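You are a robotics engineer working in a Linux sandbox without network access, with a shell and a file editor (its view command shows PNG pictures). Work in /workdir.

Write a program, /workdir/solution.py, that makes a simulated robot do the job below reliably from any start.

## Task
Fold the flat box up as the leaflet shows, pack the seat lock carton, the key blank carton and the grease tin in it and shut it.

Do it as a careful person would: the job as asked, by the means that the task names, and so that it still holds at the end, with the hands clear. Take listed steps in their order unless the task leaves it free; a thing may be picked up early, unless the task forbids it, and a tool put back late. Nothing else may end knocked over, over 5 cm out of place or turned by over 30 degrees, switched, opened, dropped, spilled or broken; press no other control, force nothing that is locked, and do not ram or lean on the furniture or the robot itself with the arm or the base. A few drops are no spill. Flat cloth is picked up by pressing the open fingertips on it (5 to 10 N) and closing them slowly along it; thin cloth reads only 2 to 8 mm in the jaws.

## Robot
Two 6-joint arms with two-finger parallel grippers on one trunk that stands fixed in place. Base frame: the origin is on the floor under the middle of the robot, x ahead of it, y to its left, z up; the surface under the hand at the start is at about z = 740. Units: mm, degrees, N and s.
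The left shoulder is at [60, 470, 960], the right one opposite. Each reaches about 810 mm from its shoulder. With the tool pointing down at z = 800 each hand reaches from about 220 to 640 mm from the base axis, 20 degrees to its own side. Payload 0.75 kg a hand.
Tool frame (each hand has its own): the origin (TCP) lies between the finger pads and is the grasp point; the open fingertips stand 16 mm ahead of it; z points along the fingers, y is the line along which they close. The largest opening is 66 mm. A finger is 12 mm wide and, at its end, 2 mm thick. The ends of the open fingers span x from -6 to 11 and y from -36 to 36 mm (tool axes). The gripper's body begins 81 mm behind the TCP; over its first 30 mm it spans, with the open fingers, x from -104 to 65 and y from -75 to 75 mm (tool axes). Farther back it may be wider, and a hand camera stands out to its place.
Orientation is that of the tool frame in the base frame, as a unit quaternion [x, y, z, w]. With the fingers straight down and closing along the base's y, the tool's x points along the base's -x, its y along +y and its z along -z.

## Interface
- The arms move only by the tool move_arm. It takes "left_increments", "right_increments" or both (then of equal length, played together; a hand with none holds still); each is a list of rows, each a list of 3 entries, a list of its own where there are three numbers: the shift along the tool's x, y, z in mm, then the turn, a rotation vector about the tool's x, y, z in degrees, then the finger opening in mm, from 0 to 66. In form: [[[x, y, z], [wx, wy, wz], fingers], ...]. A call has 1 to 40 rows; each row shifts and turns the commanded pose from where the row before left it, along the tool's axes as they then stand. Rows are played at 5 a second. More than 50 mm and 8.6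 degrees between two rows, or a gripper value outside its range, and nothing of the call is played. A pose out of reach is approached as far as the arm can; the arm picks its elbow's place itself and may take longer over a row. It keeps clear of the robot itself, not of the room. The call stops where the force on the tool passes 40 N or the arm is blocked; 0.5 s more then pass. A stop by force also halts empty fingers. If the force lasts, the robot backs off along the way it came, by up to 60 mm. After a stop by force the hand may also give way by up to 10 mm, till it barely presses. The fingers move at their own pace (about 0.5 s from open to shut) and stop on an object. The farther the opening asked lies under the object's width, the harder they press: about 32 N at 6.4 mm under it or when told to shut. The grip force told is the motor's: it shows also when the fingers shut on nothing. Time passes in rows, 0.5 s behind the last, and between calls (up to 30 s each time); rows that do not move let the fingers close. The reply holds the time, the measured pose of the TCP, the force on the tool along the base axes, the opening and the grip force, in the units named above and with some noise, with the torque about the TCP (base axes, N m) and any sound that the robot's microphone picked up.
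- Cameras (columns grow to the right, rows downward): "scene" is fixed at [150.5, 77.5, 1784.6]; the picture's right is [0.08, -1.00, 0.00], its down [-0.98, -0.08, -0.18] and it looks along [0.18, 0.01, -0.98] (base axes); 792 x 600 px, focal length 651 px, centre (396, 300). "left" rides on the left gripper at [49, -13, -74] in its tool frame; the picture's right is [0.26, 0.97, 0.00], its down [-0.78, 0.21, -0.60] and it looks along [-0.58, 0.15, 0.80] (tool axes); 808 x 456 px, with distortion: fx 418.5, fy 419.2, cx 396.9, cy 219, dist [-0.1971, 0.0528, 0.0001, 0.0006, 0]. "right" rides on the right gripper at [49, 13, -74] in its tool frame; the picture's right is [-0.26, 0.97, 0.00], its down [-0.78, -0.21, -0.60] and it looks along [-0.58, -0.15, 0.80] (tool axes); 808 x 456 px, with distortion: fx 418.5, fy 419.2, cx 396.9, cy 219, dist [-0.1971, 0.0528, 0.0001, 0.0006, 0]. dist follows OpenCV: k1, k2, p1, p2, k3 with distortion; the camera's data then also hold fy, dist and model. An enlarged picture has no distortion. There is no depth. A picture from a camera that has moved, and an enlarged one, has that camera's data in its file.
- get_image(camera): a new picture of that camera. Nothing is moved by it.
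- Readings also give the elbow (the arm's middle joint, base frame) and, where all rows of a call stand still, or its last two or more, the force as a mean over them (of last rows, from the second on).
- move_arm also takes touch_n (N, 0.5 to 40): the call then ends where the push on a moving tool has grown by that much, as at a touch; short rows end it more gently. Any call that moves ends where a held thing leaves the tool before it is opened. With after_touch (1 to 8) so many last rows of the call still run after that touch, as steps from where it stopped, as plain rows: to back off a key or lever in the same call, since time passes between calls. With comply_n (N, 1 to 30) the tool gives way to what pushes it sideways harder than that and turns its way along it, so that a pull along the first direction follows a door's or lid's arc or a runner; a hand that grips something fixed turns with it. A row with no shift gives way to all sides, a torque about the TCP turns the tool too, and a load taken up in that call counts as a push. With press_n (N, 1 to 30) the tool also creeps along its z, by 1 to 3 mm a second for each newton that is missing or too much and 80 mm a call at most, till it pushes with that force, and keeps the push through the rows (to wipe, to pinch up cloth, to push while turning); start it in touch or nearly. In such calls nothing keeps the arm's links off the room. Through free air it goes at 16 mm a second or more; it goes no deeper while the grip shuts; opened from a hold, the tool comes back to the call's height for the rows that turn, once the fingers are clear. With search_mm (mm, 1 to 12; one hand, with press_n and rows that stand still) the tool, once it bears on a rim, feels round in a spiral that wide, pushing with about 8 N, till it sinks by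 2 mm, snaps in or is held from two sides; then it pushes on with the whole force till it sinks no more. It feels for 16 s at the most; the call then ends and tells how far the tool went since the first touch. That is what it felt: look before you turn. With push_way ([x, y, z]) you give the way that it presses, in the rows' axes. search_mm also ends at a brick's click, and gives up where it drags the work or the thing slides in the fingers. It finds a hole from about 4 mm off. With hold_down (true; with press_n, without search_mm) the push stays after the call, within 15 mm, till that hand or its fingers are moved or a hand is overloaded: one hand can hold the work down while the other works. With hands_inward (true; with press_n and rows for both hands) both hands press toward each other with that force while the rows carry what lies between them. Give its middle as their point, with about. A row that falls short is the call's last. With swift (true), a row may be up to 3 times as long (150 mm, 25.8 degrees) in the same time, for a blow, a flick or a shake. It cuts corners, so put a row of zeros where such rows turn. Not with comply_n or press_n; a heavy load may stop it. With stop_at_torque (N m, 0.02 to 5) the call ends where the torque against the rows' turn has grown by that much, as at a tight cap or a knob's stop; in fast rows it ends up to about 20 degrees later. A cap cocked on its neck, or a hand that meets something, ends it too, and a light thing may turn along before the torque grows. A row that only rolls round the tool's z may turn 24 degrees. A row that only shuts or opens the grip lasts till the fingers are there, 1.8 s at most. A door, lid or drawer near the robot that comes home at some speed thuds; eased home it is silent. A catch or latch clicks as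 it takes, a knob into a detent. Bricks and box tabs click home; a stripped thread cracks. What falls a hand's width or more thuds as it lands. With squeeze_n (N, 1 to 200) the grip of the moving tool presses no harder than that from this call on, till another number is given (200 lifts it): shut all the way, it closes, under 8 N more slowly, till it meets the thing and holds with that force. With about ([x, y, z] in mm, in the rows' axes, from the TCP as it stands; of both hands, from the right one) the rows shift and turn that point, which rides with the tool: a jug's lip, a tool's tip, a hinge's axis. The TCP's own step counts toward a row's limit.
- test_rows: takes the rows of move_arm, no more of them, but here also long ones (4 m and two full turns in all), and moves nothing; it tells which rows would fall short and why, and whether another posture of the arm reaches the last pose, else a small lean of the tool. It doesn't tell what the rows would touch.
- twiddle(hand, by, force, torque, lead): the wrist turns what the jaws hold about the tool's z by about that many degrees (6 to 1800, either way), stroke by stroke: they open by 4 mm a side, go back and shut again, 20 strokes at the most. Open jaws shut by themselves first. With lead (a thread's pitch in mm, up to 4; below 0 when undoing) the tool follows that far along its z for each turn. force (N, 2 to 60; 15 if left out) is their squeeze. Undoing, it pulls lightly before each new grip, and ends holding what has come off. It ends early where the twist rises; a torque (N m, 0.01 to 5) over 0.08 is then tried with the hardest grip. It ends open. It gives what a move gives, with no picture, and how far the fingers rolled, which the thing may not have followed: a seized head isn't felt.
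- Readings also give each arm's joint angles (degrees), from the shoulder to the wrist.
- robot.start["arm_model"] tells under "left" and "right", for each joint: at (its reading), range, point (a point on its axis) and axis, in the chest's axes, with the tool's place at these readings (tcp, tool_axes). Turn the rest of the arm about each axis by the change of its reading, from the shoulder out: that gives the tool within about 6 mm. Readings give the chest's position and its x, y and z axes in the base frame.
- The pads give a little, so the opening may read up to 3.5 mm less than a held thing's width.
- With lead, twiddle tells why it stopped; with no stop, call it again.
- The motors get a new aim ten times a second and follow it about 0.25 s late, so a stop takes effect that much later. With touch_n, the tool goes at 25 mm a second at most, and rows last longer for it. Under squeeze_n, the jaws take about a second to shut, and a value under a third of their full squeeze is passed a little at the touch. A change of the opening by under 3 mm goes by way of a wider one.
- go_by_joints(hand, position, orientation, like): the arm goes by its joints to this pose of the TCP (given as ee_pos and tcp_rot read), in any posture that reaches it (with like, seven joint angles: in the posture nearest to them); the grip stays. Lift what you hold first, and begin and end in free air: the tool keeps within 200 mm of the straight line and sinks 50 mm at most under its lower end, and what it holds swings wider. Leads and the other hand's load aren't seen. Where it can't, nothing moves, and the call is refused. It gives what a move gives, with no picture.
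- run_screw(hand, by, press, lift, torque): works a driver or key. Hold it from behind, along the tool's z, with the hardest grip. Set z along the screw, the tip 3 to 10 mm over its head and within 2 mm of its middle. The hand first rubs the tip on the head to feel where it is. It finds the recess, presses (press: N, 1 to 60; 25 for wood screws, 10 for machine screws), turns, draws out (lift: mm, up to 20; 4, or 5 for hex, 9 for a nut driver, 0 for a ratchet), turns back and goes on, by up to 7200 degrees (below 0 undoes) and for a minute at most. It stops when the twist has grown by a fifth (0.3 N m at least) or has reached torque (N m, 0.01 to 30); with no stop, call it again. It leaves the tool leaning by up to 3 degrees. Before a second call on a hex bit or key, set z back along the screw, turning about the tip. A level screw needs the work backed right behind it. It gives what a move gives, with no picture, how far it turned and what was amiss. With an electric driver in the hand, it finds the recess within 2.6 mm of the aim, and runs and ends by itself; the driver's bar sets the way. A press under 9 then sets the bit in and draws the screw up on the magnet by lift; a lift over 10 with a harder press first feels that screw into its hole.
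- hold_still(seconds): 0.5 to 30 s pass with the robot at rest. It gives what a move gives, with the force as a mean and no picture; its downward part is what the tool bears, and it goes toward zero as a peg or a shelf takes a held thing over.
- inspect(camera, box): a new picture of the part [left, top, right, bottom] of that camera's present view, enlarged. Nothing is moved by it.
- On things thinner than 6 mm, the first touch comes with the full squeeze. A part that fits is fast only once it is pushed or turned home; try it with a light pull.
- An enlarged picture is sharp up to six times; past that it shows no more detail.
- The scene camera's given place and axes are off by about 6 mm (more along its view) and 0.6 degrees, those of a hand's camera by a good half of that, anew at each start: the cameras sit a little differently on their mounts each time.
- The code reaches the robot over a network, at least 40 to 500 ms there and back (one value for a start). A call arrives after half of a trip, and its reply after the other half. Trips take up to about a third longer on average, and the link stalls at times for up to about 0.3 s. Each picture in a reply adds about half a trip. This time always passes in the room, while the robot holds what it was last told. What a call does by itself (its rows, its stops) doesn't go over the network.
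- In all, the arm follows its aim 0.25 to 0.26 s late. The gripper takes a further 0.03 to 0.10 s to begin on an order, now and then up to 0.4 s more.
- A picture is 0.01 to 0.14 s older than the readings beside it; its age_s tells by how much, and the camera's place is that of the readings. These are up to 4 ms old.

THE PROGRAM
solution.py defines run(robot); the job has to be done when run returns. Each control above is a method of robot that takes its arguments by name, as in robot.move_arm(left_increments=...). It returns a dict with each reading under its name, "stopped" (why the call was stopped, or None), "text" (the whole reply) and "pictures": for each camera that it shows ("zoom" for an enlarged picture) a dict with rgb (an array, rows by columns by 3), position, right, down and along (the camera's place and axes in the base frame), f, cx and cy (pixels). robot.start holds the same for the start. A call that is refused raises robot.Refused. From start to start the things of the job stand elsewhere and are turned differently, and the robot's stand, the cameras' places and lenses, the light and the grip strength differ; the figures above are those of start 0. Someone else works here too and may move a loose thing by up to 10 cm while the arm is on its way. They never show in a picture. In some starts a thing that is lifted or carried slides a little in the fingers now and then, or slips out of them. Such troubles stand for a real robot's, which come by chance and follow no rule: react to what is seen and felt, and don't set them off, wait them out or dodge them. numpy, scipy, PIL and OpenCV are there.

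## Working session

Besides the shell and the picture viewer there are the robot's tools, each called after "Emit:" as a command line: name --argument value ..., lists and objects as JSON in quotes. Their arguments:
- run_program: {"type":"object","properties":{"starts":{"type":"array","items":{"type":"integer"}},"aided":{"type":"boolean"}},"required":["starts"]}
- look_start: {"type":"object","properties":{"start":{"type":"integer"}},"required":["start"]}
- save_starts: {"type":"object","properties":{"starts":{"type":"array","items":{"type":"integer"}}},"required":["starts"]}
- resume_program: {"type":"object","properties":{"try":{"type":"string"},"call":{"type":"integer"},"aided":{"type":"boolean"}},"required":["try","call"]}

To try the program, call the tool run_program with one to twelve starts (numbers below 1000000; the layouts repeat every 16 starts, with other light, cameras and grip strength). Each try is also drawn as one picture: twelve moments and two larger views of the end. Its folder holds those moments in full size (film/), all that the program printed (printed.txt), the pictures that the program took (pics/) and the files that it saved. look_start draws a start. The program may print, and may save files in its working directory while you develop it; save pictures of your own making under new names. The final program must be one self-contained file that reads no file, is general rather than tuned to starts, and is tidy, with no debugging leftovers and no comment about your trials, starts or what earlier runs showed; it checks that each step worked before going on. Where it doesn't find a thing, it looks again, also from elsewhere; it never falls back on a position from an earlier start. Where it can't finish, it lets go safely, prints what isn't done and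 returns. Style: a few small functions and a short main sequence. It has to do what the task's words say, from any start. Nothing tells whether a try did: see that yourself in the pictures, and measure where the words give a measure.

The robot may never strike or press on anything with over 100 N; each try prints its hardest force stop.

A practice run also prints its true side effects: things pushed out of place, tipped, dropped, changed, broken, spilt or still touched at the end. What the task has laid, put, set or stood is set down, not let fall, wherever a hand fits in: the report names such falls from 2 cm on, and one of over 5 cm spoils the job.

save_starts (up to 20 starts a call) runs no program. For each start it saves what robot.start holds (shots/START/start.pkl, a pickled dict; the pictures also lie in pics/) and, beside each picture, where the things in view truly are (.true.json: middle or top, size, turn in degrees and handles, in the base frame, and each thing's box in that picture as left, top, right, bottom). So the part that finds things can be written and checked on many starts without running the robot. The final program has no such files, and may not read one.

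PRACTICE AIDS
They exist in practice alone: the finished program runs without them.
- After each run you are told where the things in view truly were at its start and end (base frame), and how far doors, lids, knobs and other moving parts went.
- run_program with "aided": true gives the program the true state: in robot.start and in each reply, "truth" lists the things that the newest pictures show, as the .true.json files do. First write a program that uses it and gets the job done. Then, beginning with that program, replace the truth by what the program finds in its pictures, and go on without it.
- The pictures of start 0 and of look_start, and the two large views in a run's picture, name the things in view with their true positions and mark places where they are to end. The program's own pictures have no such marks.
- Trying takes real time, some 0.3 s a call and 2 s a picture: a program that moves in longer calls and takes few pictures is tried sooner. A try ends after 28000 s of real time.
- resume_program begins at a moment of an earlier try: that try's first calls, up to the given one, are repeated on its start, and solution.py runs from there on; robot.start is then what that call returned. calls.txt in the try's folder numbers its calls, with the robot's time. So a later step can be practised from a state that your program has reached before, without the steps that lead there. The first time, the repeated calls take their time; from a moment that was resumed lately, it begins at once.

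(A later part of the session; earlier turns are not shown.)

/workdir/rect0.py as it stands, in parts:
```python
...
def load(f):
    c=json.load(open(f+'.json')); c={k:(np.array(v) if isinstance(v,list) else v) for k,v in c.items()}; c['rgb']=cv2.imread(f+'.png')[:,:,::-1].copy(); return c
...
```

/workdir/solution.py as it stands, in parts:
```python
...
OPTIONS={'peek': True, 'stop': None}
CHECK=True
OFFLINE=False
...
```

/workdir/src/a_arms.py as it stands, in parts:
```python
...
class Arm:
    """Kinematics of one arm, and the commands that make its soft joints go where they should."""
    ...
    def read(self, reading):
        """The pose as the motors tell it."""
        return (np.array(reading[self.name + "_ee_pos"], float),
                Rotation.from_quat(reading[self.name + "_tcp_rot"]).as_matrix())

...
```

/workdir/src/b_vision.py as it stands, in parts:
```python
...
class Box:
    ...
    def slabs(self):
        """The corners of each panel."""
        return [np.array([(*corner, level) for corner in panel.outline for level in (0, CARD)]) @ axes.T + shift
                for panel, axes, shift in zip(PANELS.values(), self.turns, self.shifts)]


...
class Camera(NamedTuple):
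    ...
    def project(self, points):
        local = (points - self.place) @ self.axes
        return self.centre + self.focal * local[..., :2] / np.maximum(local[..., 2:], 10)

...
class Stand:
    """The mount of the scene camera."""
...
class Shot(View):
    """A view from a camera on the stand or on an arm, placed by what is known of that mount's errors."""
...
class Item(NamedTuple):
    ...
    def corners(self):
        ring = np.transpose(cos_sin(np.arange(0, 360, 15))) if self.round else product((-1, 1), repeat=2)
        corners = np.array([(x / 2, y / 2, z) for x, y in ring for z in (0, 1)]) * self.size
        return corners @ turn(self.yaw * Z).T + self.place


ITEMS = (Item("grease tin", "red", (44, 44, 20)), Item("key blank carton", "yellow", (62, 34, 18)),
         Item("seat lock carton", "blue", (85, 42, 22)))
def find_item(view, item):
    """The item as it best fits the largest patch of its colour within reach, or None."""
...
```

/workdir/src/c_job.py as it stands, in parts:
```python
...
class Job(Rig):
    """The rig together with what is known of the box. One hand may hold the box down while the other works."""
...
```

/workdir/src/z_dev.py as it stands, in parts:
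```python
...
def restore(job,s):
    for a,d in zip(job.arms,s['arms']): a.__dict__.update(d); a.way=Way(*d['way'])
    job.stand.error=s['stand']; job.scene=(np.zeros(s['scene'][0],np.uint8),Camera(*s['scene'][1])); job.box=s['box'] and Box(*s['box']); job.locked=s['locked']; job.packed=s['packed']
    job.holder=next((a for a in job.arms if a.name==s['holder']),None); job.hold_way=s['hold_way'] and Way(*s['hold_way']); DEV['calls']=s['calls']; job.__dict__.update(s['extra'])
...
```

Emit:
run_program --starts '[0]' --aided true

```text
start 0: the program ran to its end; ended at 658 s after 492 calls; force stops 3, the hardest at 40 N; side effects: none; picture: runs/057_start0/film.png
truly, at the start (base frame, mm): flat box middle [374.0, 86.0, 741.0], turned 9.0 degrees; seat lock carton middle [328.0, -274.0, 751.0], turned -96.0 degrees; flat box inside top [374.0, 88.0, 743.0], turned 9.0 degrees; key blank carton middle [487.0, -122.0, 749.0], turned 166.0 degrees; grease tin middle [358.0, 450.0, 750.0], turned -23.0 degrees; flat box inner wall middle [397.0, -58.0, 741.0], turned to 0.0 degrees (shut 90.0, open 0.0); flat box wall top middle [393.0, -32.0, 741.0], turned to -0.0 degrees (shut 90.0, open 0.0); flat box left front ear middle [285.0, -24.0, 741.0], turned to -0.0 degrees (shut 90.0, open 0.0); flat box front wall middle [389.0, -5.0, 741.0], turned to -0.0 degrees (shut 90.0, open 0.0); flat box lid middle [345.0, 264.0, 741.0], turned to 0.0 degrees (shut 90.0, open 0.0); flat box back wall middle [359.0, 178.0, 741.0], turned to -0.0 degrees (shut 90.0, open 0.0); flat box left side middle [270.0, 70.0, 741.0], turned to -0.0 degrees (shut 90.0, open 0.0); flat box right front ear middle [493.0, 9.0, 741.0], turned to -0.0 degrees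 (shut 90.0, open 0.0); flat box right lid wing middle [438.0, 282.0, 741.0], turned to 0.0 degrees (shut 90.0, open 0.0); flat box left lid wing middle [251.0, 252.0, 741.0], turned to 0.0 degrees (shut 90.0, open 0.0); flat box right back ear middle [463.0, 194.0, 741.0], turned to 0.0 degrees (shut 90.0, open 0.0)
truly, at the end (base frame, mm): flat box middle [402.0, 47.0, 741.0], turned 1.0 degrees; seat lock carton middle [328.0, -274.0, 751.0], turned -96.0 degrees; flat box inside top [402.0, 49.0, 743.0], turned 1.0 degrees; key blank carton middle [417.0, -252.0, 749.0], turned -180.0 degrees; grease tin middle [358.0, 450.0, 750.0], turned -23.0 degrees; flat box left lid wing middle [305.0, 229.0, 748.0], turned to 0.6 degrees (shut 90.0, open 0.0); flat box lid flap middle [399.0, 310.0, 752.0], turned to 0.8 degrees (shut 90.0, open 0.0); flat box lid middle [400.0, 227.0, 747.0], turned to -1.1 degrees (shut 90.0, open 0.0); flat box left back ear middle [333.0, 126.0, 771.0], turned to 57.1 degrees (shut 90.0, open 0.0); flat box back wall middle [401.0, 140.0, 743.0], turned to 3.7 degrees (shut 90.0, open 0.0); flat box right lid wing middle [494.0, 231.0, 748.0], turned to 0.4 degrees (shut 90.0, open 0.0); flat box right back ear middle [467.0, 122.0, 772.0], turned to 71.0 degrees (shut 90.0, open 0.0); flat box left side middle [313.0, 46.0, 764.0], turned to 71.4 degrees (shut 90.0, open 0.0); flat box inner wall middle [403.0, -42.0, 803.0], turned to 65.5 degrees (shut 90.0, open 0.0); flat box wall top middle [403.0, -53.0, 781.0], turned to 7.7 degrees (shut 90.0, open 0.0); flat box left front ear middle [341.0, -28.0, 773.0], turned to 73.2 degrees (shut 90.0, open 0.0)
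truly, parts that move: flat box inner wall turns from 90 (shut) to 0 (open) degrees: 0 at the start, 0 to 128.6 on the way, 65.5 at the end; flat box wall top turns from 90 (shut) to 0 (open) degrees: -0 at the start, -0 to 20.3 on the way, 7.7 at the end; flat box left front ear turns from 90 (shut) to 0 (open) degrees: -0 at the start, -4.3 to 140 on the way, 73.2 at the end; flat box front wall turns from 90 (shut) to 0 (open) degrees: -0 at the start, -0.1 to 95.5 on the way, 51.3 at the end; flat box lid turns from 90 (shut) to 0 (open) degrees: 0 at the start, -1.2 to 7.5 on the way, -1.1 at the end; flat box back wall turns from 90 (shut) to 0 (open) degrees: -0 at the start, -0 to 20.1 on the way, 3.7 at the end; flat box left side turns from 90 (shut) to 0 (open) degrees: -0 at the start, -0 to 137.1 on the way, 71.4 at the end; flat box right front ear turns from 90 (shut) to 0 (open) degrees: -0 at the start, -0.2 to 149.8 on the way, 79.8 at the end
.3) front50 top7 inner65 FFE78 NS71 NFE72 NBE58
      456  r e[2.  4.3 2.1] F[ 0.  1. -7.] w0/25 l e[ 2.  -6.8  2.2] F[-1.  0. -6.] w0/25 | (389,1,1.3) front50 top7 inner65 back2 FFE78 FBE71 NS71 NFE72 NBE58
  look 460  (389,1,1.2) err(4.4,0.4,0.1) front50 top7/17 inner65/58 back2 FBE71 NFE72 NBE58/73
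      464  l e[-0.7 -9.6  8. ] F[-6.  4.  5.] w66/0 | (389,1,1.3) front50 top7 inner65 back2 FS69 FFE78 FBE71 NS71 NFE72 NBE58
      466  l e[ 0.5 -7.6  6.3] F[-7.  5.  5.] w66/0 | (389,1,1.3) front50 top7 inner65 back2 FS69 FFE78 FBE71 NS71 NFE72 NBE57
      468  l e[ 0.6 -7.7  4.7] F[-6.  4.  7.] w66/0 | (389,1,1.2) front50 top7 inner65 back2 FS69 FFE78 FBE71 NS71 NFE72 NBE57
      470  l e[-2.2 -8.8  4.7] F[ 1. -1.  6.] w47/0 | (389,1,1.2) front49 top7 inner65 back2 FS87 FFE85 FBE79 NS71 NFE72 NBE57
      472  l e[-0.1 -8.5  4.9] F[-8.  6.  9.] w30/0 | (396,-2,1.3) front49 top7 inner65 back3 FS92 FFE88 FBE79 NS71 NFE72 NBE57
  look 474 hold (396,-2,1.3) err(4.6,0.9,0.1) front49 top7/17 inner65/58 back3/0 FS92 FFE88/83 FBE79/85 NS71 NFE72/62 NBE57/73
      478  r e[0.2 2.7 1.3] F[-7. -7.  5.] w48/0 l e[ 1.1 -9.4  4.7] F[-4.  4.  7.] w30/0 | (396,-2,1.1) front85 top8 inner72 back3 FS92 FFE90 FBE79 NS69 NFE105 NBE57
      480  r e[ 5.5  4.8 14.3] F[ -9. -11.  17.] w47/0 l e[ 0.7 -9.2  2.3] F[-4.  3.  4.] w30/0 | (402,6,1.0) front92 top14 inner68 back3 FS91 FFE129 FBE71 NS73 NFE117 NBE57
      482  r e[ 5.8 10.  25.5] F[-12. -11.  24.] w38/1 | (402,6,1.1) front92 top16 inner76 back3 FS91 FFE140 FBE71 NS79 NFE122 NBE57
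  NOTE 483 stopped in row 3 (right hand): the force on the tool passed its limit at 40 N (the readings are from after the stop); the commanded pose is now the measured one
Folding the front: stopped in row 3 (right hand): the force on the tool passed its limit at 40 N (the readings are from after the stop); the commanded pose is now the measured one
  look 492  (402,47,0.9) err(4.3,1.5,0.0) top8/15 inner66/61 back4/0 FBE71/74 NS71 NFE73/59 NBE57/73
Not done (the front does not stay folded): the box is not folded, the grease tin is not packed, the key blank carton is not packed, the seat lock carton is not packed, the lid is not shut
BRIEF 492 656.2 SETBACK@54 SETBACK@60 slide FS=-1/69 NS=-1/71 FBE=71/72 NBE=72/74 NEAR3 NEAR3 FFE=-1/72 NEAR2 NEAR3 NFE=72/74 top=8/68x2 NEAR0 NEAR-3 front=46/41 slide SETBACK@389 slide SETBACK@436 slide SETBACK@483 SETBACK@492 | (402,47,0.9) err(4.3,1.5,0.0) top8/15 inner66/61 back4/0 FBE71/74 NS71 NFE73/59 NBE57/73
```

```bash
cd /workdir; sed -n 1,175p runs/057_start0/printed.txt | cut -c1-210
```

```text
cal 50 (374,86,9.0) err(3.7,-0.0,0.5) 
scene [-1.5 -0.  -7.1 -0.   0.   0.1]
left [ 0.8  0.1 -0.2 -2.   0.4  3.6  2.3 -0.   0.5  0.1 -0.1  0.1 -4.6  1.2  0.7  0.1 -0.3  0.1]
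right [ 0.5 -0.   0.1 -0.9 -1.6 -1.3  0.   0.1 -0.2 -0.1 -0.2  0.  -3.4  0.7  0.1 -0.2  0.  -0.1]
== 50 raise_side far side
  bring 50
  transfer 51 key blank carton [ 492.  -121.7  739.3] 168 -> [array([ 428., -252.,  740.])]
Putting the key blank carton aside: the key blank carton is gone
  transfer 57 key blank carton [ 491.9 -121.7  739.4] 167 -> [array([ 428., -252.,  740.])]
Putting the key blank carton aside: the key blank carton is gone
  transfer 63 key blank carton [ 491.9 -121.7  739.4] 167 -> [array([ 428., -252.,  740.])]
   seen (array([ 424.7, -252. ,  734.5]), 1)
  look 82  (374,86,9.1) err(4.2,-0.3,0.3) 
  slide 82 [377.8  85.9] 9 -> [390.   0.] 0
      88  r e[ 3.7 -3.8  1.3] F[ 8. 11.  4.] w0/25 l e[ 3.9 -0.3  0.6] F[-8.  9. 11.] w0/25 | (394,7,2.2) 
      90  r e[4.  1.9 0.8] F[ 1.  2. -6.] w0/25 l e[ 2.8 -2.3  1.9] F[ 1. -2. -6.] w0/25 | (394,6,2.2) 
  look 94  (394,6,2.2) err(4.4,0.1,0.3) 
      98  r e[1.8 3.6 1.3] F[ 0. -1. 19.] w0/22 | (395,7,2.2) 
  look 100 hold (395,7,2.2) err(4.3,-0.3,0.3) 
      104  l e[-1.7 -0.2  0.8] F[ 9.  3. -2.] w62/7 r e[1.7 3.7 1.3] F[-5.  2. 16.] w0/22 | (394,7,2.2) 
      106  l e[-0.6  8.9 -8.2] F[26. -8. -4.] w62/7 r e[-1.   5.4  1. ] F[-5.  0. 16.] w0/21 | (391,10,5.0) FS27
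      108  l e[ 3.4 -0.4  0.3] F[-13.  10.   4.] w60/0 r e[-1.1  5.1  1. ] F[ 4.  7. 14.] w0/22 | (391,10,5.0) FS8
  bite 108 True
      110  l e[-1.8 -0.1  0.7] F[16. -7. -2.] w60/1 r e[-1.   5.2  1. ] F[-4.  1. 15.] w0/22 | (391,10,5.0) FS8
      112  l e[ 2.1 -1.1  1.5] F[ 15. -10.  -5.] w26/2 r e[-1.3  5.2  1. ] F[-0.  2. 16.] w0/22 | (391,10,5.2) FS81
      114  l e[ 0.5 -0.2  1.1] F[10. -7. -2.] w25/2 r e[-1.2  5.2  0.9] F[-0.  2. 18.] w0/22 | (391,10,5.2) FS134
      116  l e[ 0.6 -0.4 -0.7] F[-12.  10.   3.] w48/0 r e[-1.2  5.1  1. ] F[ 1.  3. 17.] w0/22 | (391,10,5.2) FS69
      119  r e[2.  3.3 2. ] F[-1. -2. -0.] w0/22 | (391,10,5.1) FS69
  look 124  (391,10,5.2) err(4.4,-0.1,0.3) 
== 124 raise_side near side
  bring 124
      128  r e[1.4 3.6 1.6] F[ 6.  4. 19.] w0/24 | (391,10,5.2) FS69
  look 130 hold (391,10,5.2) err(4.4,0.1,0.4) FS69
      134  l e[1.3 0.2 0.5] F[-20.   8.  11.] w62/7 r e[1.3 3.3 1.6] F[14.  9. 14.] w0/25 | (391,10,5.0) FS69
      136  l e[-0.9  1.1 -4. ] F[-13.  -2.  -3.] w62/6 r e[0.7 2.5 1.5] F[ 6.  1. 16.] w0/25 | (392,10,4.7) FS69 NS34
      138  l e[ 0.5  1.9 -1.6] F[-1.  4.  4.] w60/0 r e[0.7 2.7 1.3] F[-0. -1. 18.] w0/25 | (392,10,4.7) FS69 NS12
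  bite 138 True
      140  l e[3.4 1.3 0.5] F[-10.   4.   9.] w61/4 r e[0.8 2.5 1.4] F[ 2. -1. 18.] w0/25 | (392,10,4.7) FS69 NS12
      142  l e[-0.4 -0.2  0.4] F[-10.   7.   5.] w25/2 r e[1.  2.5 1.4] F[-5. -6. 18.] w0/25 | (393,10,4.8) FS69 NS87
      144  l e[-1.9 -0.9  0.4] F[-10.   7.   9.] w25/1 r e[1.1 2.5 1.4] F[ 1.  0. 17.] w0/25 | (393,10,4.8) FS69 NS137 NFE-4 NBE-4
      146  l e[ 0.9  1.7 -1.3] F[ 4. -5. -4.] w48/0 r e[1.1 2.6 1.4] F[-4. -4. 19.] w0/25 | (393,10,4.8) FS69 NS71
      149  r e[1.5 3.6 2. ] F[ 0.  1. -1.] w0/25 | (393,11,4.7) FS69 NS71
  look 154  (393,11,4.6) err(4.0,0.0,0.3) 
== 154 turn_ear far back ear
  bring 154
      158  r e[2.  2.9 1.5] F[ 2.  1. 19.] w0/22 | (393,11,4.8) FS69 NS71
  look 160 hold (393,11,4.8) err(4.3,0.2,0.2) FS69 NS71
      164  l e[ 2.8 -0.8  3. ] F[-9.  9.  3.] w0/25 r e[1.9 2.8 1.5] F[ 4.  4. 16.] w0/22 | (393,11,4.8) FS63 FBE138 NS71
      166  l e[1.6 0.7 0.2] F[ 2. -1.  2.] w0/25 r e[1.9 2.9 1.5] F[ 2.  3. 16.] w0/23 | (393,11,4.7) FS63 FBE71 NS71
      169  r e[1.8 2.8 1.9] F[-1.  0. -0.] w0/22 | (393,11,4.7) FS63 FBE71 NS71
  look 174  (393,11,4.6) err(4.0,0.1,0.3) FBE71
== 174 turn_ear near back ear
  bring 174
      178  r e[1.5 2.  1.2] F[ 0. -1. 19.] w0/25 | (393,11,4.7) FS63 FBE71 NS71
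  look 180 hold (393,11,4.7) err(4.2,0.1,0.3) FS63 FBE71 NS71
      184  l e[-1.2 -3.2  1.5] F[-6.  8.  2.] w0/25 r e[1.4 2.1 1.3] F[-3. -3. 16.] w0/25 | (393,11,4.7) FS63 FBE71 NS65 NBE140
      186  l e[ 3.3 -2.7  1. ] F[ 8. -8. -6.] w0/25 r e[1.4 2.  1.2] F[ 1.  2. 17.] w0/25 | (393,11,4.6) FS63 NS65 NBE72
      189  r e[1.6 2.4 1.6] F[-5. -4.  1.] w0/26 | (393,11,4.8) FS63 FBE71 NS65 NBE72
  look 194  (393,11,4.7) err(4.1,0.0,0.2) FBE71 NBE72
== 194 turn_ear far front ear
  bring 194
      198  l e[ 0.9 -3.7  0.1] F[-3.  3. 19.] w0/22 | (394,10,4.9) FS63 FBE71 NS65 NBE72
  look 200 hold (394,10,4.9) err(4.1,-0.0,0.1) FS63 FBE71 NS65 NBE72
  NEAR 202 (np.float64(2.604258061945643), 'd405', 'd405')
      204  r e[3.2 0.9 2.4] F[-11. -10.   2.] w0/22 l e[ 0.8 -3.8  0.2] F[ 2. -3. 13.] w0/22 | (394,10,4.9) FS64 FFE139 FBE71 NS65 NBE72
  NEAR 204 (np.float64(3.418419764104783), 'd405', 'd405')
      206  r e[ 2.6 -0.6  3.6] F[-10.  -7.   3.] w0/22 l e[ 0.8 -3.7  0.2] F[ 3. -5. 13.] w0/22 | (394,10,4.9) FS64 FFE72 FBE71 NS65 NBE72
      209  l e[ 0.8 -3.8  0.5] F[-1.  2. -3.] w0/22 | (394,10,4.8) FS64 FFE71 FBE71 NS65 NBE72
  look 214  (394,10,4.8) err(4.2,0.1,0.2) FBE71 NBE72/75
== 214 turn_ear near front ear
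  bring 214
      218  l e[-1.1 -2.3 -0.3] F[-5.  6. 22.] w0/24 | (394,10,4.8) FS64 FFE71 FBE71 NS65 NBE72
  look 220 hold (394,10,4.8) err(4.4,0.2,0.2) FS64 FFE71 FBE71 NS65 NBE72/75
  NEAR 222 (np.float64(1.9215322891504343), 'd405', 'd405')
      224  r e[-1.5  3.1  1.1] F[-5. -7.  4.] w0/26 l e[-1.  -2.3 -0.2] F[ 1. -1. 15.] w0/24 | (394,10,4.7) FS64 FFE71 FBE71 NS66 NFE140 NBE72
  NEAR 224 (np.float64(2.702059444260044), 'd405', 'd405')
      226  r e[ 0.8  2.  -0.5] F[ 8.  9. -7.] w0/25 l e[-1.  -2.3 -0.2] F[ 3. -3. 15.] w0/25 | (394,10,4.7) FS64 FFE71 FBE71 NS66 NFE72 NBE72
      229  l e[-1.  -2.5  0.2] F[-3.  3.  0.] w0/25 | (394,9,4.7) FS64 FFE71 FBE71 NS66 NFE72 NBE72
  look 234  (394,10,4.8) err(4.2,0.1,0.3) FBE71 NFE72 NBE72/75
== 234 curl_front top
  bring 234
      238  l e[ 0.9 -2.6  0. ] F[ 2.  0. 20.] w0/25 | (395,9,4.9) FS64 FFE71 FBE71 NS66 NFE72 NBE72
  look 240 hold (395,9,5.0) err(4.2,0.2,0.1) FS64 FFE71 FBE71 NS66 NFE72 NBE72/75
      244  r e[0.5 1.1 1.6] F[ -8. -20.   7.] w62/6 l e[ 0.9 -2.2  0.1] F[ 1.  4. 15.] w0/25 | (395,9,4.9) FS64 FFE71 FBE71 NS66 NFE72 NBE72
      246  r e[1.4 5.6 4.3] F[ -0. -13.   1.] w61/6 l e[ 1.3 -1.5 -0.2] F[ 2.  5. 16.] w0/25 | (395,10,5.3) top20 inner30 FS64 FFE71 FBE71 NS66 NFE72 NBE72
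      248  r e[ 0.7  0.5 -1. ] F[1. 1. 4.] w60/0 l e[ 1.1 -1.5 -0.1] F[-0.  0. 16.] w0/25 | (395,10,5.3) top4 inner12 FS64 FFE71 FBE71 NS66 NFE72 NBE72
  bite 248 True
      250  r e[ 5.5 -0.3  0.8] F[ -7. -13.   4.] w26/1 l e[ 1.5 -1.  -0.2] F[-2.  4. 17.] w0/25 | (396,11,5.4) front5 top20 inner68 FS64 FFE71 FBE71 NS66 NFE72 NBE72
      252  r e[ 5.5 -4.4 -1.3] F[11.  9. -2.] w26/1 l e[ 1.4 -1.1 -0.1] F[-1.  1. 17.] w0/24 | (396,11,5.5) front2 top19 inner120 FS64 FFE73 FBE71 NS66 NFE73 NBE72
      254  r e[1.1 0.4 0.1] F[10.  9. -5.] w60/0 l e[ 1.4 -1.1 -0.2] F[ 0. -0. 17.] w0/25 | (396,11,5.5) top8 inner60 FS64 FFE71 FBE71 NS66 NFE72 NBE72
      256  l e[ 1.6 -1.3  0.7] F[-4.  4. -0.] w0/25 | (396,10,5.6) top8 inner60 FS64 FFE71 FBE71 NS66 NFE72 NBE72
  look 261  (396,10,5.5) err(4.2,0.3,0.3) top8/15 inner60/52 FBE71 NFE72/75 NBE72/75
  bring 261
      265  l e[ 0.5 -1.1 -0.2] F[-4.  4. 22.] w0/23 | (396,10,5.6) top8 inner60 FS64 FFE71 FBE71 NS66 NFE72 NBE72
  look 267 hold (396,10,5.6) err(4.2,0.4,0.2) top8/15 inner60/53 FS64 FFE71 FBE71 NS66 NFE72/75 NBE72/75
      271  r e[-1.7  4.4  0. ] F[ -9. -12.   2.] w25/0 l e[ 0.5 -1.2 -0. ] F[ 3. -2. 13.] w0/23 | (396,10,5.6) front7 top12 inner88 FS64 FFE71 FBE71 NS66 NFE72 NBE72
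      273  r e[ 0.7 -0.6 -1.2] F[10. 10. -4.] w25/1 l e[ 0.5 -1.1 -0. ] F[ 2. -1. 13.] w0/23 | (396,10,5.6) front3 top16 inner129 FS64 FFE76 FBE71 NS66 NFE76 NBE72
      275  r e[1.5 1.1 0.9] F[ 9.  9. -5.] w60/0 l e[ 0.5 -1.1 -0.1] F[ 2. -2. 16.] w0/22 | (396,10,5.6) top8 inner65 FS64 FFE71 FBE71 NS66 NFE72 NBE72
      277  l e[ 0.7 -1.8  0.6] F[ 1. -0. -1.] w0/22 | (396,10,5.6) top8 inner65 FS64 FFE71 FBE71 NS66 NFE72 NBE72
  look 282  (396,10,5.6) err(4.1,0.2,0.2) top8/68 inner65/0 FBE71 NFE72/76 NBE72/75
== 282 raise_front front
  bring 282
      286  l e[ 1.4 -2.9  0. ] F[-2.  3. 20.] w0/25 | (396,10,5.6) top8 inner65 FS64 FFE71 FBE71 NS66 NFE72 NBE72
  look 288 hold (396,10,5.6) err(4.2,0.2,0.1) top8/68 inner65/0 FS64 FFE71 FBE71 NS66 NFE72/76 NBE72/75
      292  r e[ 1.7  0.1 -0.2] F[-9. -9.  6.] w66/0 l e[ 1.4 -2.9  0. ] F[ 0.  0. 15.] w0/26 | (396,10,5.6) top8 inner65 FS64 FFE71 FBE71 NS66 NFE72 NBE72
      294  r e[ 8.6 -6.4  1.9] F[ 0. -5. -8.] w66/0 l e[ 1.8 -1.6 -0. ] F[ 1.  0. 16.] w0/25 | (397,11,6.4) front30 top8 inner65 FS64 FFE71 FBE71 NS66 NFE72 NBE72
  NEAR 294 (np.float64(0.04083017104528608), 'd405', 'f1')
      296  r e[ 6.1 -1.8  3.4] F[ -8. -14.   5.] w66/0 l e[ 1.8 -1.6  0. ] F[-1.  3. 14.] w0/25 | (397,11,6.4) front96 top5 inner52 FS65 FFE110 FBE71 NS66 NFE109 NBE72
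  NEAR 296 (np.float64(-2.796178927013159), 'd405', 'f1')
      298  r e[ 1.1 -0.3  0.3] F[ 1.  2. -7.] w66/0 l e[ 1.8 -1.6  0.1] F[-2.  3. 15.] w0/25 | (397,11,6.4) front46 top5 inner52 FS65 FFE72 FBE71 NS66 NFE72 NBE72
      300  l e[ 2.  -2.2  0.6] F[-4.  3. -2.] w0/25 | (397,11,6.2) front46 top5 inner52 FS65 FFE71 FBE71 NS66 NFE72 NBE72
  look 305  (397,11,6.4) err(4.3,0.2,0.2) front46/41 top5/56 inner52/0 FBE71 NFE72/76 NBE72/75
== 305 lock_front front
  bring 305
  look 311  (397,11,6.4) err(4.3,0.2,0.2) front46/42 top5/56 inner52/0 FBE71 NFE72/76 NBE72
  slide 311 [401.5  11.1] 7 -> [390.   0.] 0
      317  r e[ 2.1 -1.7  1.3] F[10.  9.  4.] w0/25 l e[ 0.1 -3.7  0.2] F[-8.  8. 10.] w0/25 | (391,-1,1.3) front38 top8 inner66 FS65 FFE71 NS66 NFE72 NBE72
      319  r e[2. 2. 2.] F[ 1.  1. -6.] w0/25 l e[ 0.9 -4.9  3.6] F[ 2. -2. -6.] w0/26 | (390,-1,1.1) front39 top8 inner65 FS65 FFE71 NS66 NFE72 NBE72
  look 323  (390,-1,1.2) err(4.6,0.0,0.1) front39 top8/59 inner65/0 FFE71 NFE72/76 NBE72
      327  l e[-0.8 -1.7  1. ] F[-5.  6.  8.] w66/0 | (390,-1,1.1) front39 top8 inner65 FS65 FFE71 FBE71 NS68 NFE72 NBE71
      329  l e[-2.4 -1.7 -0.8] F[-8.  5.  7.] w66/0 | (391,-1,1.2) front39 top8 inner65 FS65 FFE71 FBE71 NS88 NFE84 NBE68
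      331  l e[-1.6 -2.2  1.1] F[-8.  6. 12.] w65/0 | (391,-3,0.4) front39 top8 inner65 FS68 FFE71 FBE69 NS87 NFE82 NBE68
      333  l e[3.9 2.8 0.6] F[-2.  4. 13.] w45/0 | (393,-5,1.3) front38 top8 inner65 FS84 FFE78 FBE65 NS82 NFE76 NBE67
      335  l e[4.4 1.5 1.4] F[-6.  9. 15.] w29/0 | (394,-12,1.8) tilt4 front36 top8 inner65 back4 FS91 FFE87 FBE66 NS87 NFE82 NBE68
  look 337 hold (394,-12,1.8) tilt4 err(5.5,0.5,0.5) front36 top8/59 inner65/0 back4/0 FS91 FFE87/104 FBE66 NS87/97 NFE82/68 NBE68/74
      341  r e[ 0.9  0.4 -1. ] F[-8. -8.  3.] w48/0 l e[4.9 0.2 1.4] F[-2.  4. 10.] w29/0 | (395,-12,1.8) front81 top10 inner83 FS92 FFE89 FBE64 NS88 NFE89 NBE66
      343  r e[ 3.  -4.  -4.2] F[ -8. -10.   2.] w48/1 l e[4.9 0.2 1.4] F[-4.  5. 11.] w29/0 | (395,-12,1.8) front78 top7 inner66 FS92 FFE89 FBE63 NS89 NFE89 NBE66
      345  r e[ 5.2 -5.1  1.9] F[-10. -12.   8.] w39/7 | (395,-12,1.8) front84 top5 inner76 FS92 FFE90 FBE63 NS89 NFE89 NBE66
      347  r e[ 5.5 -1.2  7.3] F[ 3.  1. 22.] w39/31 | (395,-12,1.8) front82 top5 inner86 FS92 FFE90 FBE63 NS89 NFE89 NBE66
      349  r e[ 5.4 -6.1  1.9] F[-11. -14.  22.] w37/31 | (395,-13,1.8) front78 top10 inner108 FS92 FFE90 FBE63 NS89 NFE89 NBE65
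      351  r e[ 5.1 -2.   2.4] F[ 9. 10. -0.] w37/31 | (395,-13,1.8) front78 top9 inner108 FS92 FFE90 FBE63 NS89 NFE89 NBE66
      353  r e[ 5.  -0.6  2.7] F[11. 12.  1.] w37/31 | (395,-13,1.8) front77 top9 inner109 FS92 FFE90 FBE64 NS89 NFE89 NBE66
      355  r e[4.9 0.7 2.9] F[12. 12.  0.] w37/31 | (395,-13,1.8) front77 top9 inner110 FS92 FFE90 FBE64 NS89 NFE89 NBE66
      357  r e[4.8 0.8 2.6] F[12. 13. -0.] w37/31 | (395,-13,1.6) front76 top9 inner110 FS92 FFE90 FBE63 NS89 NFE89 NBE66
      359  r e[ 4.9 -0.7  2.3] F[-10. -13.   8.] w37/31 | (395,-13,1.6) front76 top9 inner110 FS92 FFE90 FBE63 NS89 NFE89 NBE66
      363  l e[ 2.5 -2.2  0. ] F[-4.  2.  4.] w30/0 | (392,-25,2.4) tilt27 front58 top3 inner107 back20 lid7 FS84 FFE84 FBE66 NS83 NFE83 NBE66
  look 368  (392,-21,2.1) err(4.4,0.2,-0.0) front45/42 top5/56 inner65/0 back4/0 FFE72/103 NFE72/68 NBE66/74
  bring 368
      372  l e[ 0.3 -1.5 -1.1] F[-6.  6.  7.] w66/0 | (392,-21,2.1) front45 top5 inner65 back4 FS70 FFE72 FBE65 NS74 NFE72 NBE66
      374  l e[-0.7 -1.2 -2.4] F[-5.  5.  7.] w66/0 | (392,-21,1.9) tilt3 front43 top5 inner65 back4 FS70 FFE72 FBE65 NS90 NFE86 NBE67
      376  l e[ 0.  -1.9 -0.2] F[-7.  5. 11.] w66/0 | (392,-21,2.1) tilt3 front43 top5 inner65 back4 FS69 FFE72 FBE65 NS88 NFE85 NBE67
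      378  l e[ 3.2  2.1 -1.9] F[ 2.  1. 10.] w46/0 | (400,-28,6.4) tilt10 front41 top5 inner65 back10 FS88 FFE84 FBE64 NS80 NFE76 NBE62
      380  l e[ 2.1 -1.   1.5] F[-8.  8. 15.] w30/0 | (402,-32,6.4) front40 top5 inner65 FS92 FFE88 FBE62 NS71 NFE72 NBE62
  look 382 hold (402,-32,6.4) err(4.2,0.6,0.3) front40 top5/56 inner65/0 FS92 FFE88 FBE63/67 NS71 NFE72/58 NBE62/74
      386  r e[ 0.5  0.9 -1.2] F[-8. -9.  4.] w47/0 l e[ 2.2 -2.9  1.9] F[-3.  4. 12.] w30/0 | (402,-32,6.3) front87 top9 inner73 FS92 FFE90 FBE63 NS70 NFE109 NBE62
      388  r e[ 5.9 -3.2 14. ] F[-14. -18.  21.] w47/0 l e[ 3.3 -1.9  1. ] F[-3.  4. 13.] w30/0 | (406,-28,6.8) front91 top17 inner67 FS92 FFE90 FBE69 NS72 NFE117 NBE62
  NOTE 389 stopped in row 2 (right hand): the force on the tool passed its limit at 40 N (the readings are from after the stop); the commanded pose is now the measured one
Folding the front: stopped in row 2 (right hand): the force on the tool passed its limit at 40 N (the readings are from after the stop); the commanded pose is now the measured one
  look 395  (408,-26,7.0) err(4.6,0.7,0.2) front48/36 top7/64 inner65/14 back2 NS71 NFE72/59 NBE61/74
  bring 395
  look 401  (408,-26,7.0) err(4.5,0.9,0.2) front48/45 top7/24 inner65/53 back2 NS71 NFE72/64 NBE61/74
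  slide 401 [412.7 -25.4] 7 -> [390.   0.] 0
      407  r e[10.3 -0.7  1.3] F[ -2. -10.  13.] w0/25 l e[ 3.4 -0.7  0.6] F[ 5. -8.  0.] w0/25 | (397,-2,3.3) front47 top7 inner65 FFE71 NS71 NFE72 NBE61
      409  r e[2.  5.2 3.8] F[ 4.  3. -7.] w0/25 l e[ 5.3 -2.1  5.6] F[ 0.  0. -7.] w0/25 | (396,-0,3.0) front47 top7 inner65 back2 FFE71 NS71 NFE72 NBE61
  look 413  (396,-0,2.9) err(4.6,0.0,0.2) front47/43 top7/29 inner65/47 back2 FBE71 NFE72/63 NBE61/74
      417  l e[ 1.4 -6.2  5.5] F[-4.  5.  6.] w66/0 | (396,-0,3.0) front47 top7 inner65 back2 FS69 FFE71 FBE71 NS71 NFE72 NBE61
      419  l e[ 1.  -6.5  5.1] F[-7.  5.  6.] w66/0 | (396,-0,2.9) tilt2 front46 top7 inner65 back3 FS69 FFE71 FBE71 NS80 NFE77 NBE65
      421  l e[ 2.4 -3.8  3.5] F[-7.  5.  7.] w66/0 | (396,-0,2.9) tilt3 front45 top7 inner65 back4 FS69 FFE71 FBE71 NS81 NFE78 NBE64
      423  l e[-1.7 -5.8  2.5] F[1. 0. 7.] w47/0 | (396,-0,3.1) tilt2 front44 top7 inner65 back4 FS88 FFE85 FBE78 NS66 NFE72 NBE61
      425  l e[-0.2 -5.7  3.4] F[-8.  6.  9.] w30/0 | (401,-3,2.7) tilt2 front44 top7 inner65 back4 FS92 FFE88 FBE78 NS66 NFE72 NBE61
  look 427 hold (401,-3,2.7) tilt2 err(4.9,1.4,0.4) front44 top7/-2 inner65/76 back4/0 FS92 FFE88 FBE78/83 NS66 NFE72 NBE61/74
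      431  r e[1.3 3.7 0.6] F[-7. -5.  4.] w48/0 l e[ 0.5 -7.6  3.3] F[-2.  1.  6.] w30/0 | (402,-3,2.7) front90 top8 inner68 back4 FS92 FFE90 FBE78 NS68 NFE110 NBE61
      433  r e[ 8.   1.9 16.3] F[-11. -13.  20.] w47/0 l e[ 2.8 -5.5  1.9] F[-3.  3.  7.] w30/0 | (408,6,3.0) front92 top14 inner64 back3 FS91 FFE117 FBE87 NS70 NFE115 NBE58
      435  r e[ 7.7  8.5 31.1] F[-15. -17.  29.] w37/0 | (408,7,2.9) front92 top17 inner65 back3 FS91 FFE150 FBE88 NS72 NFE119 NBE58
  NOTE 436 stopped in row 3 (right hand): the force on the tool passed its limit at 40 N (the readings are from after the stop); the commanded pose is now the measured one
Folding the front: stopped in row 3 (right hand): the force on the tool passed its limit at 40 N (the readings are from after the stop); the commanded pose is now the measured one
  look 442  (409,10,2.9) err(4.6,0.3,-0.1) front50 top7/17 inner66/59 back3/0 FBE71 NFE73 NBE58/74
  bring 442
  look 448  (409,10,2.9) err(4.6,0.4,-0.1) front50 top7/17 inner66/59 back3/0 FBE71 NFE73 NBE58/74
  slide 448 [413.3  10.4] 3 -> [390.   0.] 0
      454  r e[0.4 0.7 1.3] F[10.  8.  4.] w0/25 l e[ 0.4 -6.8  0.7] F[ 8. -3.  1.] w0/25 | (389,1,1.3) front50 top7 inner65 FFE78 NS71 NFE72 NBE58
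      456  r e[2.  4.3 2.1] F[ 0.  1. -7.] w0/25 l e[ 2.  -6.8  2.2] F[-1.  0. -6.] w0/25 | (389,1,1.3) front50 top7 inner65 back2 FFE78 FBE71 NS71 NFE72 NBE58
  look 460  (389,1,1.2) err(4.4,0.4,0.1) front50 top7/17 inner65/58 back2 FBE71 NFE72 NBE58/73
      464  l e[-0.7 -9.6  8. ] F[-6.  4.  5.] w66/0 | (389,1,1.3) front50 top7 inner65 back2 FS69 FFE78 FBE71 NS71 NFE72 NBE58
      466  l e[ 0.5 -7.6  6.3] F[-7.  5.  5.] w66/0 | (389,1,1.3) front50 top7 inner65 back2 FS69 FFE78 FBE71 NS71 NFE72 NBE57
```

```bash
cd /workdir; for r in $(seq 24 46); do d=$(ls -d runs/0${r}_* | head -1); if grep -q "top:" $d/printed.txt; then echo "## $d"; grep -E "top:|inner:|^(bite1|90|138|edge) r" $d/printed.txt | sed -E 's/(bear|fear|side|wing)[+-]:-?[0-9]+ ?//g' | cut -c1-130 | head -${N:-11}; fi; done | head -150
```

```text
## runs/026_start0
90 r err [-2.7  2.4  0.9] rot [ 0.3 -0.   0.7] F [-9.3, -8.9, 3.1] w 0.0 25.1
90 r err [-1.9 -0.7  1.9] rot [ 0.2 -0.   0.1] F [-6.0, -8.0, 3.0] w 0.0 25.0
edge r err [-0.5  0.7  0.3] rot [ 0.4  0.4 -0.9] F [-4.4, -17.8, 6.7] w 62.2 7.5
bite1 r err [-5.1 13.1  3.4] rot [ 1.8 -0.2  0.9] F [1.4, -4.8, -3.5] w 60.7 1.9
   #  [394.2  19.8] 2.5 0 front:10 inner:29 top:27
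   #  [394.2  19.8] 2.5 0 inner:12 top:10
   #  [394.2  19.8] 2.5 0 inner:12 top:10
   #  [394.2  19.8] 2.5 0 front:18 inner:19 top:19
90 r err [-1.4 -0.4  1.6] rot [0.5 0.1 0.2] F [-8.3, -10.0, 2.2] w 30.3 0.3
   #  [394.2  19.8] 2.5 0 front:78 inner:21 top:20
   # front [394.2  19.8] 2.5 0 front:37 inner:12 top:11
## runs/028_start0
edge r err [0. 0. 0.] rot [0. 0. 0.] F [4.3, 5.4, 0.1] w 59.9 0.0
bite1 r err [-22.4  26.5   3. ] rot [1.8 0.5 2.4] F [1.0, 3.8, -4.7] w 59.9 0.1
   #  [397.3  16.9] 3.0 0 inner:-2 top:2
   #  [397.3  16.9] 3.0 0 inner:-2 top:2
90 r err [-5.8  2.  -1.2] rot [0.5 0.5 0.4] F [-8.4, -9.9, 1.4] w 25.2 0.0
   #  [397.3  16.9] 3.0 0 inner:-2 top:2
138 r err [-3.9 -1.  -3.2] rot [-0.6  0.6  0. ] F [11.8, 12.2, -4.6] w 25.2 0.2
   #  [397.3  16.9] 3.0 0 inner:-2 top:2
   # hook [397.3  16.9] 3.0 0 inner:-2 top:2
   #  [397.4  16.9] 3.0 0 inner:-2 top:2
   #  [397.4  16.9] 3.0 0 inner:-2 top:2
## runs/032_start0
   #  [396.1  20.9] 3.5 0 inner:1 top:1
   #  [397.7  22. ] 4.4 0 inner:1 top:1
## runs/033_start0
edge r err [0.4 0.7 0.5] rot [ 0.2  0.5 -0.7] F [-6.9, -18.9, 5.1] w 62.2 6.7
bite1 r err [-5.  16.3  4.1] rot [ 1.8 -0.3  0.5] F [1.9, -3.3, -4.5] w 60.7 2.1
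   #  [393.6  20.8] 2.7 0 front:11 inner:24 top:27
   #  [393.9  20.1] 2.8 0 inner:9 top:10
90 r err [ 2.9 -0.5  1.2] rot [ 0.5 -0.2 -0.4] F [-8.2, -13.5, 3.3] w 25.5 1.4
   #  [394.4  20.8] 3.1 0 front:6 inner:29 top:57
138 r err [ 2.8 -3.1 -0.3] rot [-0.1  0.1 -0.1] F [11.7, 10.0, -2.0] w 25.5 1.4
   #  [394.2  21.9] 3.0 0 front:1 inner:25 top:109
   # hook [394.2  21.1] 3.0 0 front:1 inner:12 top:54
   #  [394.2  21.1] 3.0 0 front:1 inner:12 top:54
   #  [394.6  20.5] 3.1 0 front:21 inner:12 top:54
## runs/034_start0
edge r err [0.3 1.  0.3] rot [ 0.3  0.5 -0.7] F [-1.6, -14.9, 5.6] w 62.2 7.2
bite1 r err [-5.8 15.5  4.1] rot [ 1.8 -0.3  0.3] F [1.1, -4.1, -4.0] w 60.7 1.9
   #  [393.8  20. ] 2.8 0 front:12 inner:23 top:26
   #  [393.8  19.9] 2.5 0 inner:8 top:9
90 r err [ 3.4 -0.7  0.7] rot [ 0.3 -0.2 -0.4] F [-7.4, -13.6, 2.8] w 25.9 1.2
   #  [394.3  20. ] 3.0 0 front:6 inner:36 top:50
138 r err [ 3.5 -3.4  0.2] rot [-0.2  0.  -0.4] F [12.0, 9.3, -2.4] w 25.5 1.8
   #  [394.4  21.1] 2.8 0 front:1 inner:32 top:102
   # hook [394.4  20.3] 2.8 0 front:1 inner:16 top:50
   #  [394.4  20.3] 2.8 0 front:1 inner:16 top:50
   #  [394.9  20.8] 3.1 0 front:20 inner:16 top:51
## runs/035_start0
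   # start [396.9  22. ] 4.1 0 front:80 inner:15 top:43
## runs/036_start0
   # start [396.8  21.8] 3.9 0 front:38 inner:15 top:43
   #  [389.  32.] 3.5 0 front:36 inner:15 
   # over [389.  32.] 3.5 0 front:36 inner:15 top:43
   #  [388.7  31. ] 3.4 0 front:36 inner:15 top:43
   #  [388.9  30.1] 3.3 0 front:36 inner:15 top:43
   #  [395.  26.] 4.9 2 back:2 front:31 inner:15 top:43
   #  [395.2  26. ] 5.0 0 front:83 inner:19 top:63
   #  [400.4  29.9] 5.6 0 front:91 inner:21 top:63
   #  [401.  30.] 5.8 0 front:91 inner:24 top:66
   #  [403.2  32.6] 6.1 0 front:91 inner:28 top:69
   #  [403.2  32.6] 6.1 0 front:90 inner:29 top:68
## runs/037_start0
   # start [396.8  21.8] 3.9 0 front:38 inner:15 top:43
   #  [389.  32.] 3.5 0 front:36 inner:15 
   # over [389.  32.] 3.5 0 front:36 inner:15 top:43
   #  [389.  32.] 3.5 0 front:36 inner:15 top:43
   #  [389.  32.] 3.5 0 front:36 inner:15 top:43
   #  [388.6  31.7] 3.8 0 front:36 inner:15 top:43
   #  [388.6  31.7] 3.8 0 front:36 inner:15 top:43
   #  [387.6  36.8] 3.8 0 front:77 inner:19 top:63
   #  [389.6  35.8] 3.1 0 front:96 inner:20 top:61
   #  [390.  36.] 3.4 0 front:96 inner:21 top:61
   #  [392.4  37. ] 4.3 0 front:96 inner:25 top:59
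## runs/038_start0
   # start [396.8  21.8] 3.9 0 front:38 inner:15 top:43
   #  [389.  32.] 3.5 0 front:36 inner:15 
   # over [389.  32.] 3.5 0 front:36 inner:15 top:43
   #  [388.8  32. ] 3.5 0 front:36 inner:15 top:43
   #  [388.7  32. ] 3.5 0 front:34 inner:15 top:43
   #  [389.2  29. ] 2.7 0 front:34 inner:15 top:43
   #  [390.2  28. ] 3.4 4 back:4 front:21 inner:15 top:43
   #  [391.6  25.4] 3.8 8 back:8 front:13 inner:15 top:43
   #  [393.2  25. ] 4.4 2 back:2 front:15 inner:23 top:100
   #  [396.1  27.5] 5.1 0 front:31 inner:18 top:106
   #  [399.1  30.5] 5.8 0 front:31 inner:12 top:111
## runs/039_start0
edge r err [-0.5  1.   0.2] rot [ 0.3  0.2 -0.6] F [-3.6, -16.3, 4.7] w 62.2 6.8
bite1 r err [-6.4 15.4  4. ] rot [ 1.8 -0.3  0.6] F [2.1, -3.3, -3.4] w 60.7 1.4
   #  [393.7  20.1] 2.6 0 front:12 inner:23 top:27
   #  [393.7  20.1] 2.7 0 inner:8 top:10
90 r err [ 3.8 -0.8  0.7] rot [ 0.4 -0.1 -0.3] F [-8.7, -13.5, 4.2] w 25.9 2.1
   #  [394.3  21. ] 3.0 0 front:6 inner:32 top:53
138 r err [ 3.5 -3.   0.4] rot [ 0.  -0.4 -0.3] F [12.5, 9.5, -2.8] w 25.5 1.7
   #  [394.2  21.8] 2.9 0 front:1 inner:28 top:105
   # hook [394.2  20.7] 2.9 0 front:1 inner:14 top:52
   #  [394.6  20.8] 3.1 0 front:21 inner:14 top:52
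   #  [396.9  22. ] 4.3 0 front:100 inner:11 top:39
## runs/040_start0
edge r err [0.4 0.7 0.5] rot [ 0.2  0.5 -0.7] F [-6.9, -18.9, 5.1] w 62.2 6.7
bite1 r err [-5.3 16.8  4.7] rot [ 1.8 -0.4  0.5] F [1.6, -3.5, -4.9] w 60.7 2.0
   #  [393.6  20.8] 2.7 0 front:12 inner:24 top:27
   #  [393.5  20.2] 2.7 0 inner:9 top:10
90 r err [ 3.4 -1.1  0.6] rot [ 0.5 -0.3 -0.3] F [-7.5, -13.0, 3.3] w 25.5 1.4
   #  [393.8  21. ] 2.9 0 front:6 inner:34 top:52
138 r err [ 3.5 -3.   0. ] rot [-0.1  0.  -0.4] F [9.3, 6.6, -1.8] w 25.5 1.5
   #  [394.   22.1] 2.9 0 front:1 inner:30 top:104
   # hook [394.   21.3] 2.8 0 front:1 inner:15 top:52
   #  [395.  21.] 3.4 0 front:23 inner:15 top:52
   #  [396.8  22. ] 4.2 0 front:101 inner:12 top:39
## runs/041_start0
edge r err [0.4 0.7 0.5] rot [ 0.2  0.5 -0.7] F [-6.9, -18.9, 5.1] w 62.2 6.7
bite1 r err [-5.3 16.8  4.7] rot [ 1.8 -0.4  0.5] F [1.6, -3.5, -4.9] w 60.7 2.0
   #  [393.6  20.8] 2.7 0 front:12 inner:24 top:27
   #  [393.5  20.2] 2.7 0 inner:9 top:10
90 r err [ 3.1 -0.7  1. ] rot [ 0.2 -0.3 -0.4] F [-8.5, -13.9, 3.8] w 25.5 1.5
   #  [393.9  21. ] 2.8 0 front:6 inner:34 top:53
138 r err [ 3.3 -2.5 -0.1] rot [ 0.   0.1 -0.4] F [11.1, 8.9, -2.0] w 25.5 1.3
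   #  [394.   22.1] 2.9 0 front:2 inner:30 top:106
   # hook [394.   21.3] 2.8 0 front:1 inner:15 top:52
   #  [395.  21.] 3.4 0 front:21 inner:15 top:53
   #  [396.5  22. ] 4.1 0 front:101 inner:12 top:39
## runs/042_start0
edge r err [0.4 0.7 0.5] rot [ 0.2  0.5 -0.7] F [-6.9, -18.9, 5.1] w 62.2 6.7
bite1 r err [-5.  16.3  4.1] rot [ 1.8 -0.3  0.5] F [1.9, -3.3, -4.5] w 60.7 2.1
   #  [393.6  20.8] 2.7 0 front:11 inner:24 top:27
   #  [393.9  20.1] 2.8 0 inner:9 top:10
90 r err [ 2.9 -0.5  1.2] rot [ 0.5 -0.2 -0.4] F [-8.2, -13.5, 3.3] w 25.5 1.4
   #  [394.4  20.8] 3.1 0 front:6 inner:29 top:57
138 r err [ 2.8 -3.1 -0.3] rot [-0.1  0.1 -0.1] F [11.7, 10.0, -2.0] w 25.5 1.4
   #  [394.2  21.9] 3.0 0 front:1 inner:25 top:109
   # hook [394.2  21.1] 3.0 0 front:1 inner:12 top:54
   #  [394.6  20.6] 3.1 0 front:21 inner:12 top:54
   #  [396.9  22. ] 4.3 0 front:99 inner:10 top:39
## runs/043_start0
edge r err [0.3 0.9 0.3] rot [ 0.3  0.6 -0.7] F [-3.6, -16.9, 5.3] w 62.2 7.0
bite1 r err [-6.5 18.   5.2] rot [ 1.9 -0.4  0.7] F [2.1, -3.0, -3.9] w 60.7 1.5
   #  [394.4  20. ] 2.8 0 front:12 inner:22 top:29
   #  [394.4  20.1] 2.8 0 inner:8 top:11
90 r err [2.1 0.8 0.7] rot [ 0.8 -0.1 -0.3] F [-7.3, -13.5, 3.4] w 25.5 2.0
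   #  [394.7  20.8] 3.0 0 front:6 inner:25 top:60
138 r err [ 2.1 -2.3  0.3] rot [-0.1 -0.1 -0.2] F [11.6, 8.7, -3.1] w 25.5 2.0
   #  [394.7  21.9] 3.0 0 front:2 inner:22 top:111
   # hook [394.7  21.1] 3.0 0 front:1 inner:10 top:55
   #  [395.2  20.8] 3.2 0 front:22 inner:10 top:55
   #  [396.6  21.8] 3.8 0 front:101 inner:8 top:42
## runs/044_start0
```

```bash
cd /workdir; cat > dv.py <<'EOF'
# offline helpers: load the program and a run's logged pictures
import glob,pickle,json,os,sys,time
for f in sorted(glob.glob('/workdir/src/[a-y]_*.py')): exec(compile(open(f).read(),f,'exec'))
RESUME=None;OPTIONS={};CHECK=False;OFFLINE=True
exec(open('/workdir/col.py').read().split('def panel_frames')[0])
_s=open('/workdir/src/z_dev.py').read(); exec(_s.split('class Proxy')[0]); exec('def state'+_s.split('def state')[1].split('_init=')[0])
class Run:
    def __init__(s,name):
        s.d=glob.glob(f'/workdir/runs/{name}*')[0]; D=pickle.load(open(s.d+'/dev.pkl','rb')); s.log=D['log']; s.snaps=D['snaps']; s.D=D
        fs=sorted((f for f in glob.glob(s.d+'/pics/*.png') if not os.path.basename(f).startswith('000')),key=lambda f:int(os.path.basename(f).split('_')[0]))
        s.calls=sorted(k for k in s.log if isinstance(k,int)); s.file=dict(zip(s.calls[::-1],fs[::-1])); s.looks=sorted(k[1] for k in s.log if not isinstance(k,int) and k[0]=='look')
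    def job(s,st):
        j=Job.__new__(Job); j.arms=[Arm.__new__(Arm) for _ in 'lr']; j.stand=Stand(); restore(j,st); return j
    def job_at(s,call):
        ks=[k for k in s.snaps if k[0]<=call]; return s.job(pickle.loads(s.snaps[max(ks) if ks else min(s.snaps)]))
    def picture(s,call):
        (cam,p),=s.log[call]['pictures'].items(); assert cam in s.file[call],(cam,s.file[call]); return cam,dict(p,rgb=cv2.imread(s.file[call])[...,::-1].copy())
    def shot(s,call,job):
        cam,p=s.picture(call); return Shot({a.name:a for a in job.arms}.get(cam,job.stand),p,s.log[call]['reading'])
def draw(view,box=None,items=(),color=(0,255,0)):
    im=view.rgb[...,::-1].copy()
    if box is not None:
        for c in box.slabs(): cv2.polylines(im,[np.int32(16*view.camera.project(c[1::2]))],True,color,1,cv2.LINE_AA,4)
    for it in items:
        if it: cv2.polylines(im,[cv2.convexHull(np.int32(16*view.camera.project(it.corners())))],True,(255,0,255),1,cv2.LINE_AA,4)
    return im
def sheet(ims,cols,scale=1,out='/workdir/pics/m.png'):
    ims=[cv2.resize(i,None,fx=scale,fy=scale,interpolation=cv2.INTER_AREA) for i in ims]; h=max(i.shape[0] for i in ims); w=max(i.shape[1] for i in ims)
    S=np.zeros((h*((len(ims)+cols-1)//cols),w*cols,3),np.uint8)
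    for k,i in enumerate(ims): S[k//cols*h:k//cols*h+i.shape[0],k%cols*w:k%cols*w+i.shape[1]]=i if i.ndim==3 else i[...,None]
    cv2.imwrite(out,S)
EOF
cat > t5.py <<'EOF'
from dv import *
R=Run('057'); j=R.job_at(60); ims=[]
for c in R.calls:
    if 51<c<78 and R.picture(c)[0]=='right':
        v=R.shot(c,j); it=find_item(v,ITEMS[1]); print(c,it); ims+=[draw(v,None,[it]),np.uint8(v.goods['yellow'])*255+np.uint8(v.robot)*90]
sheet(ims,4,.5)
EOF
python3 t5.py
```

```text
54 None
60 None
66 Item(name='key blank carton', colour='yellow', size=(62, 34, 18), place=array([ 494.3, -121.6,  735.5]), yaw=np.float64(165.88952267138845))
76 Item(name='key blank carton', colour='yellow', size=(62, 34, 18), place=array([ 424.7, -252. ,  734.5]), yaw=np.float64(0.8123651698621313))
```

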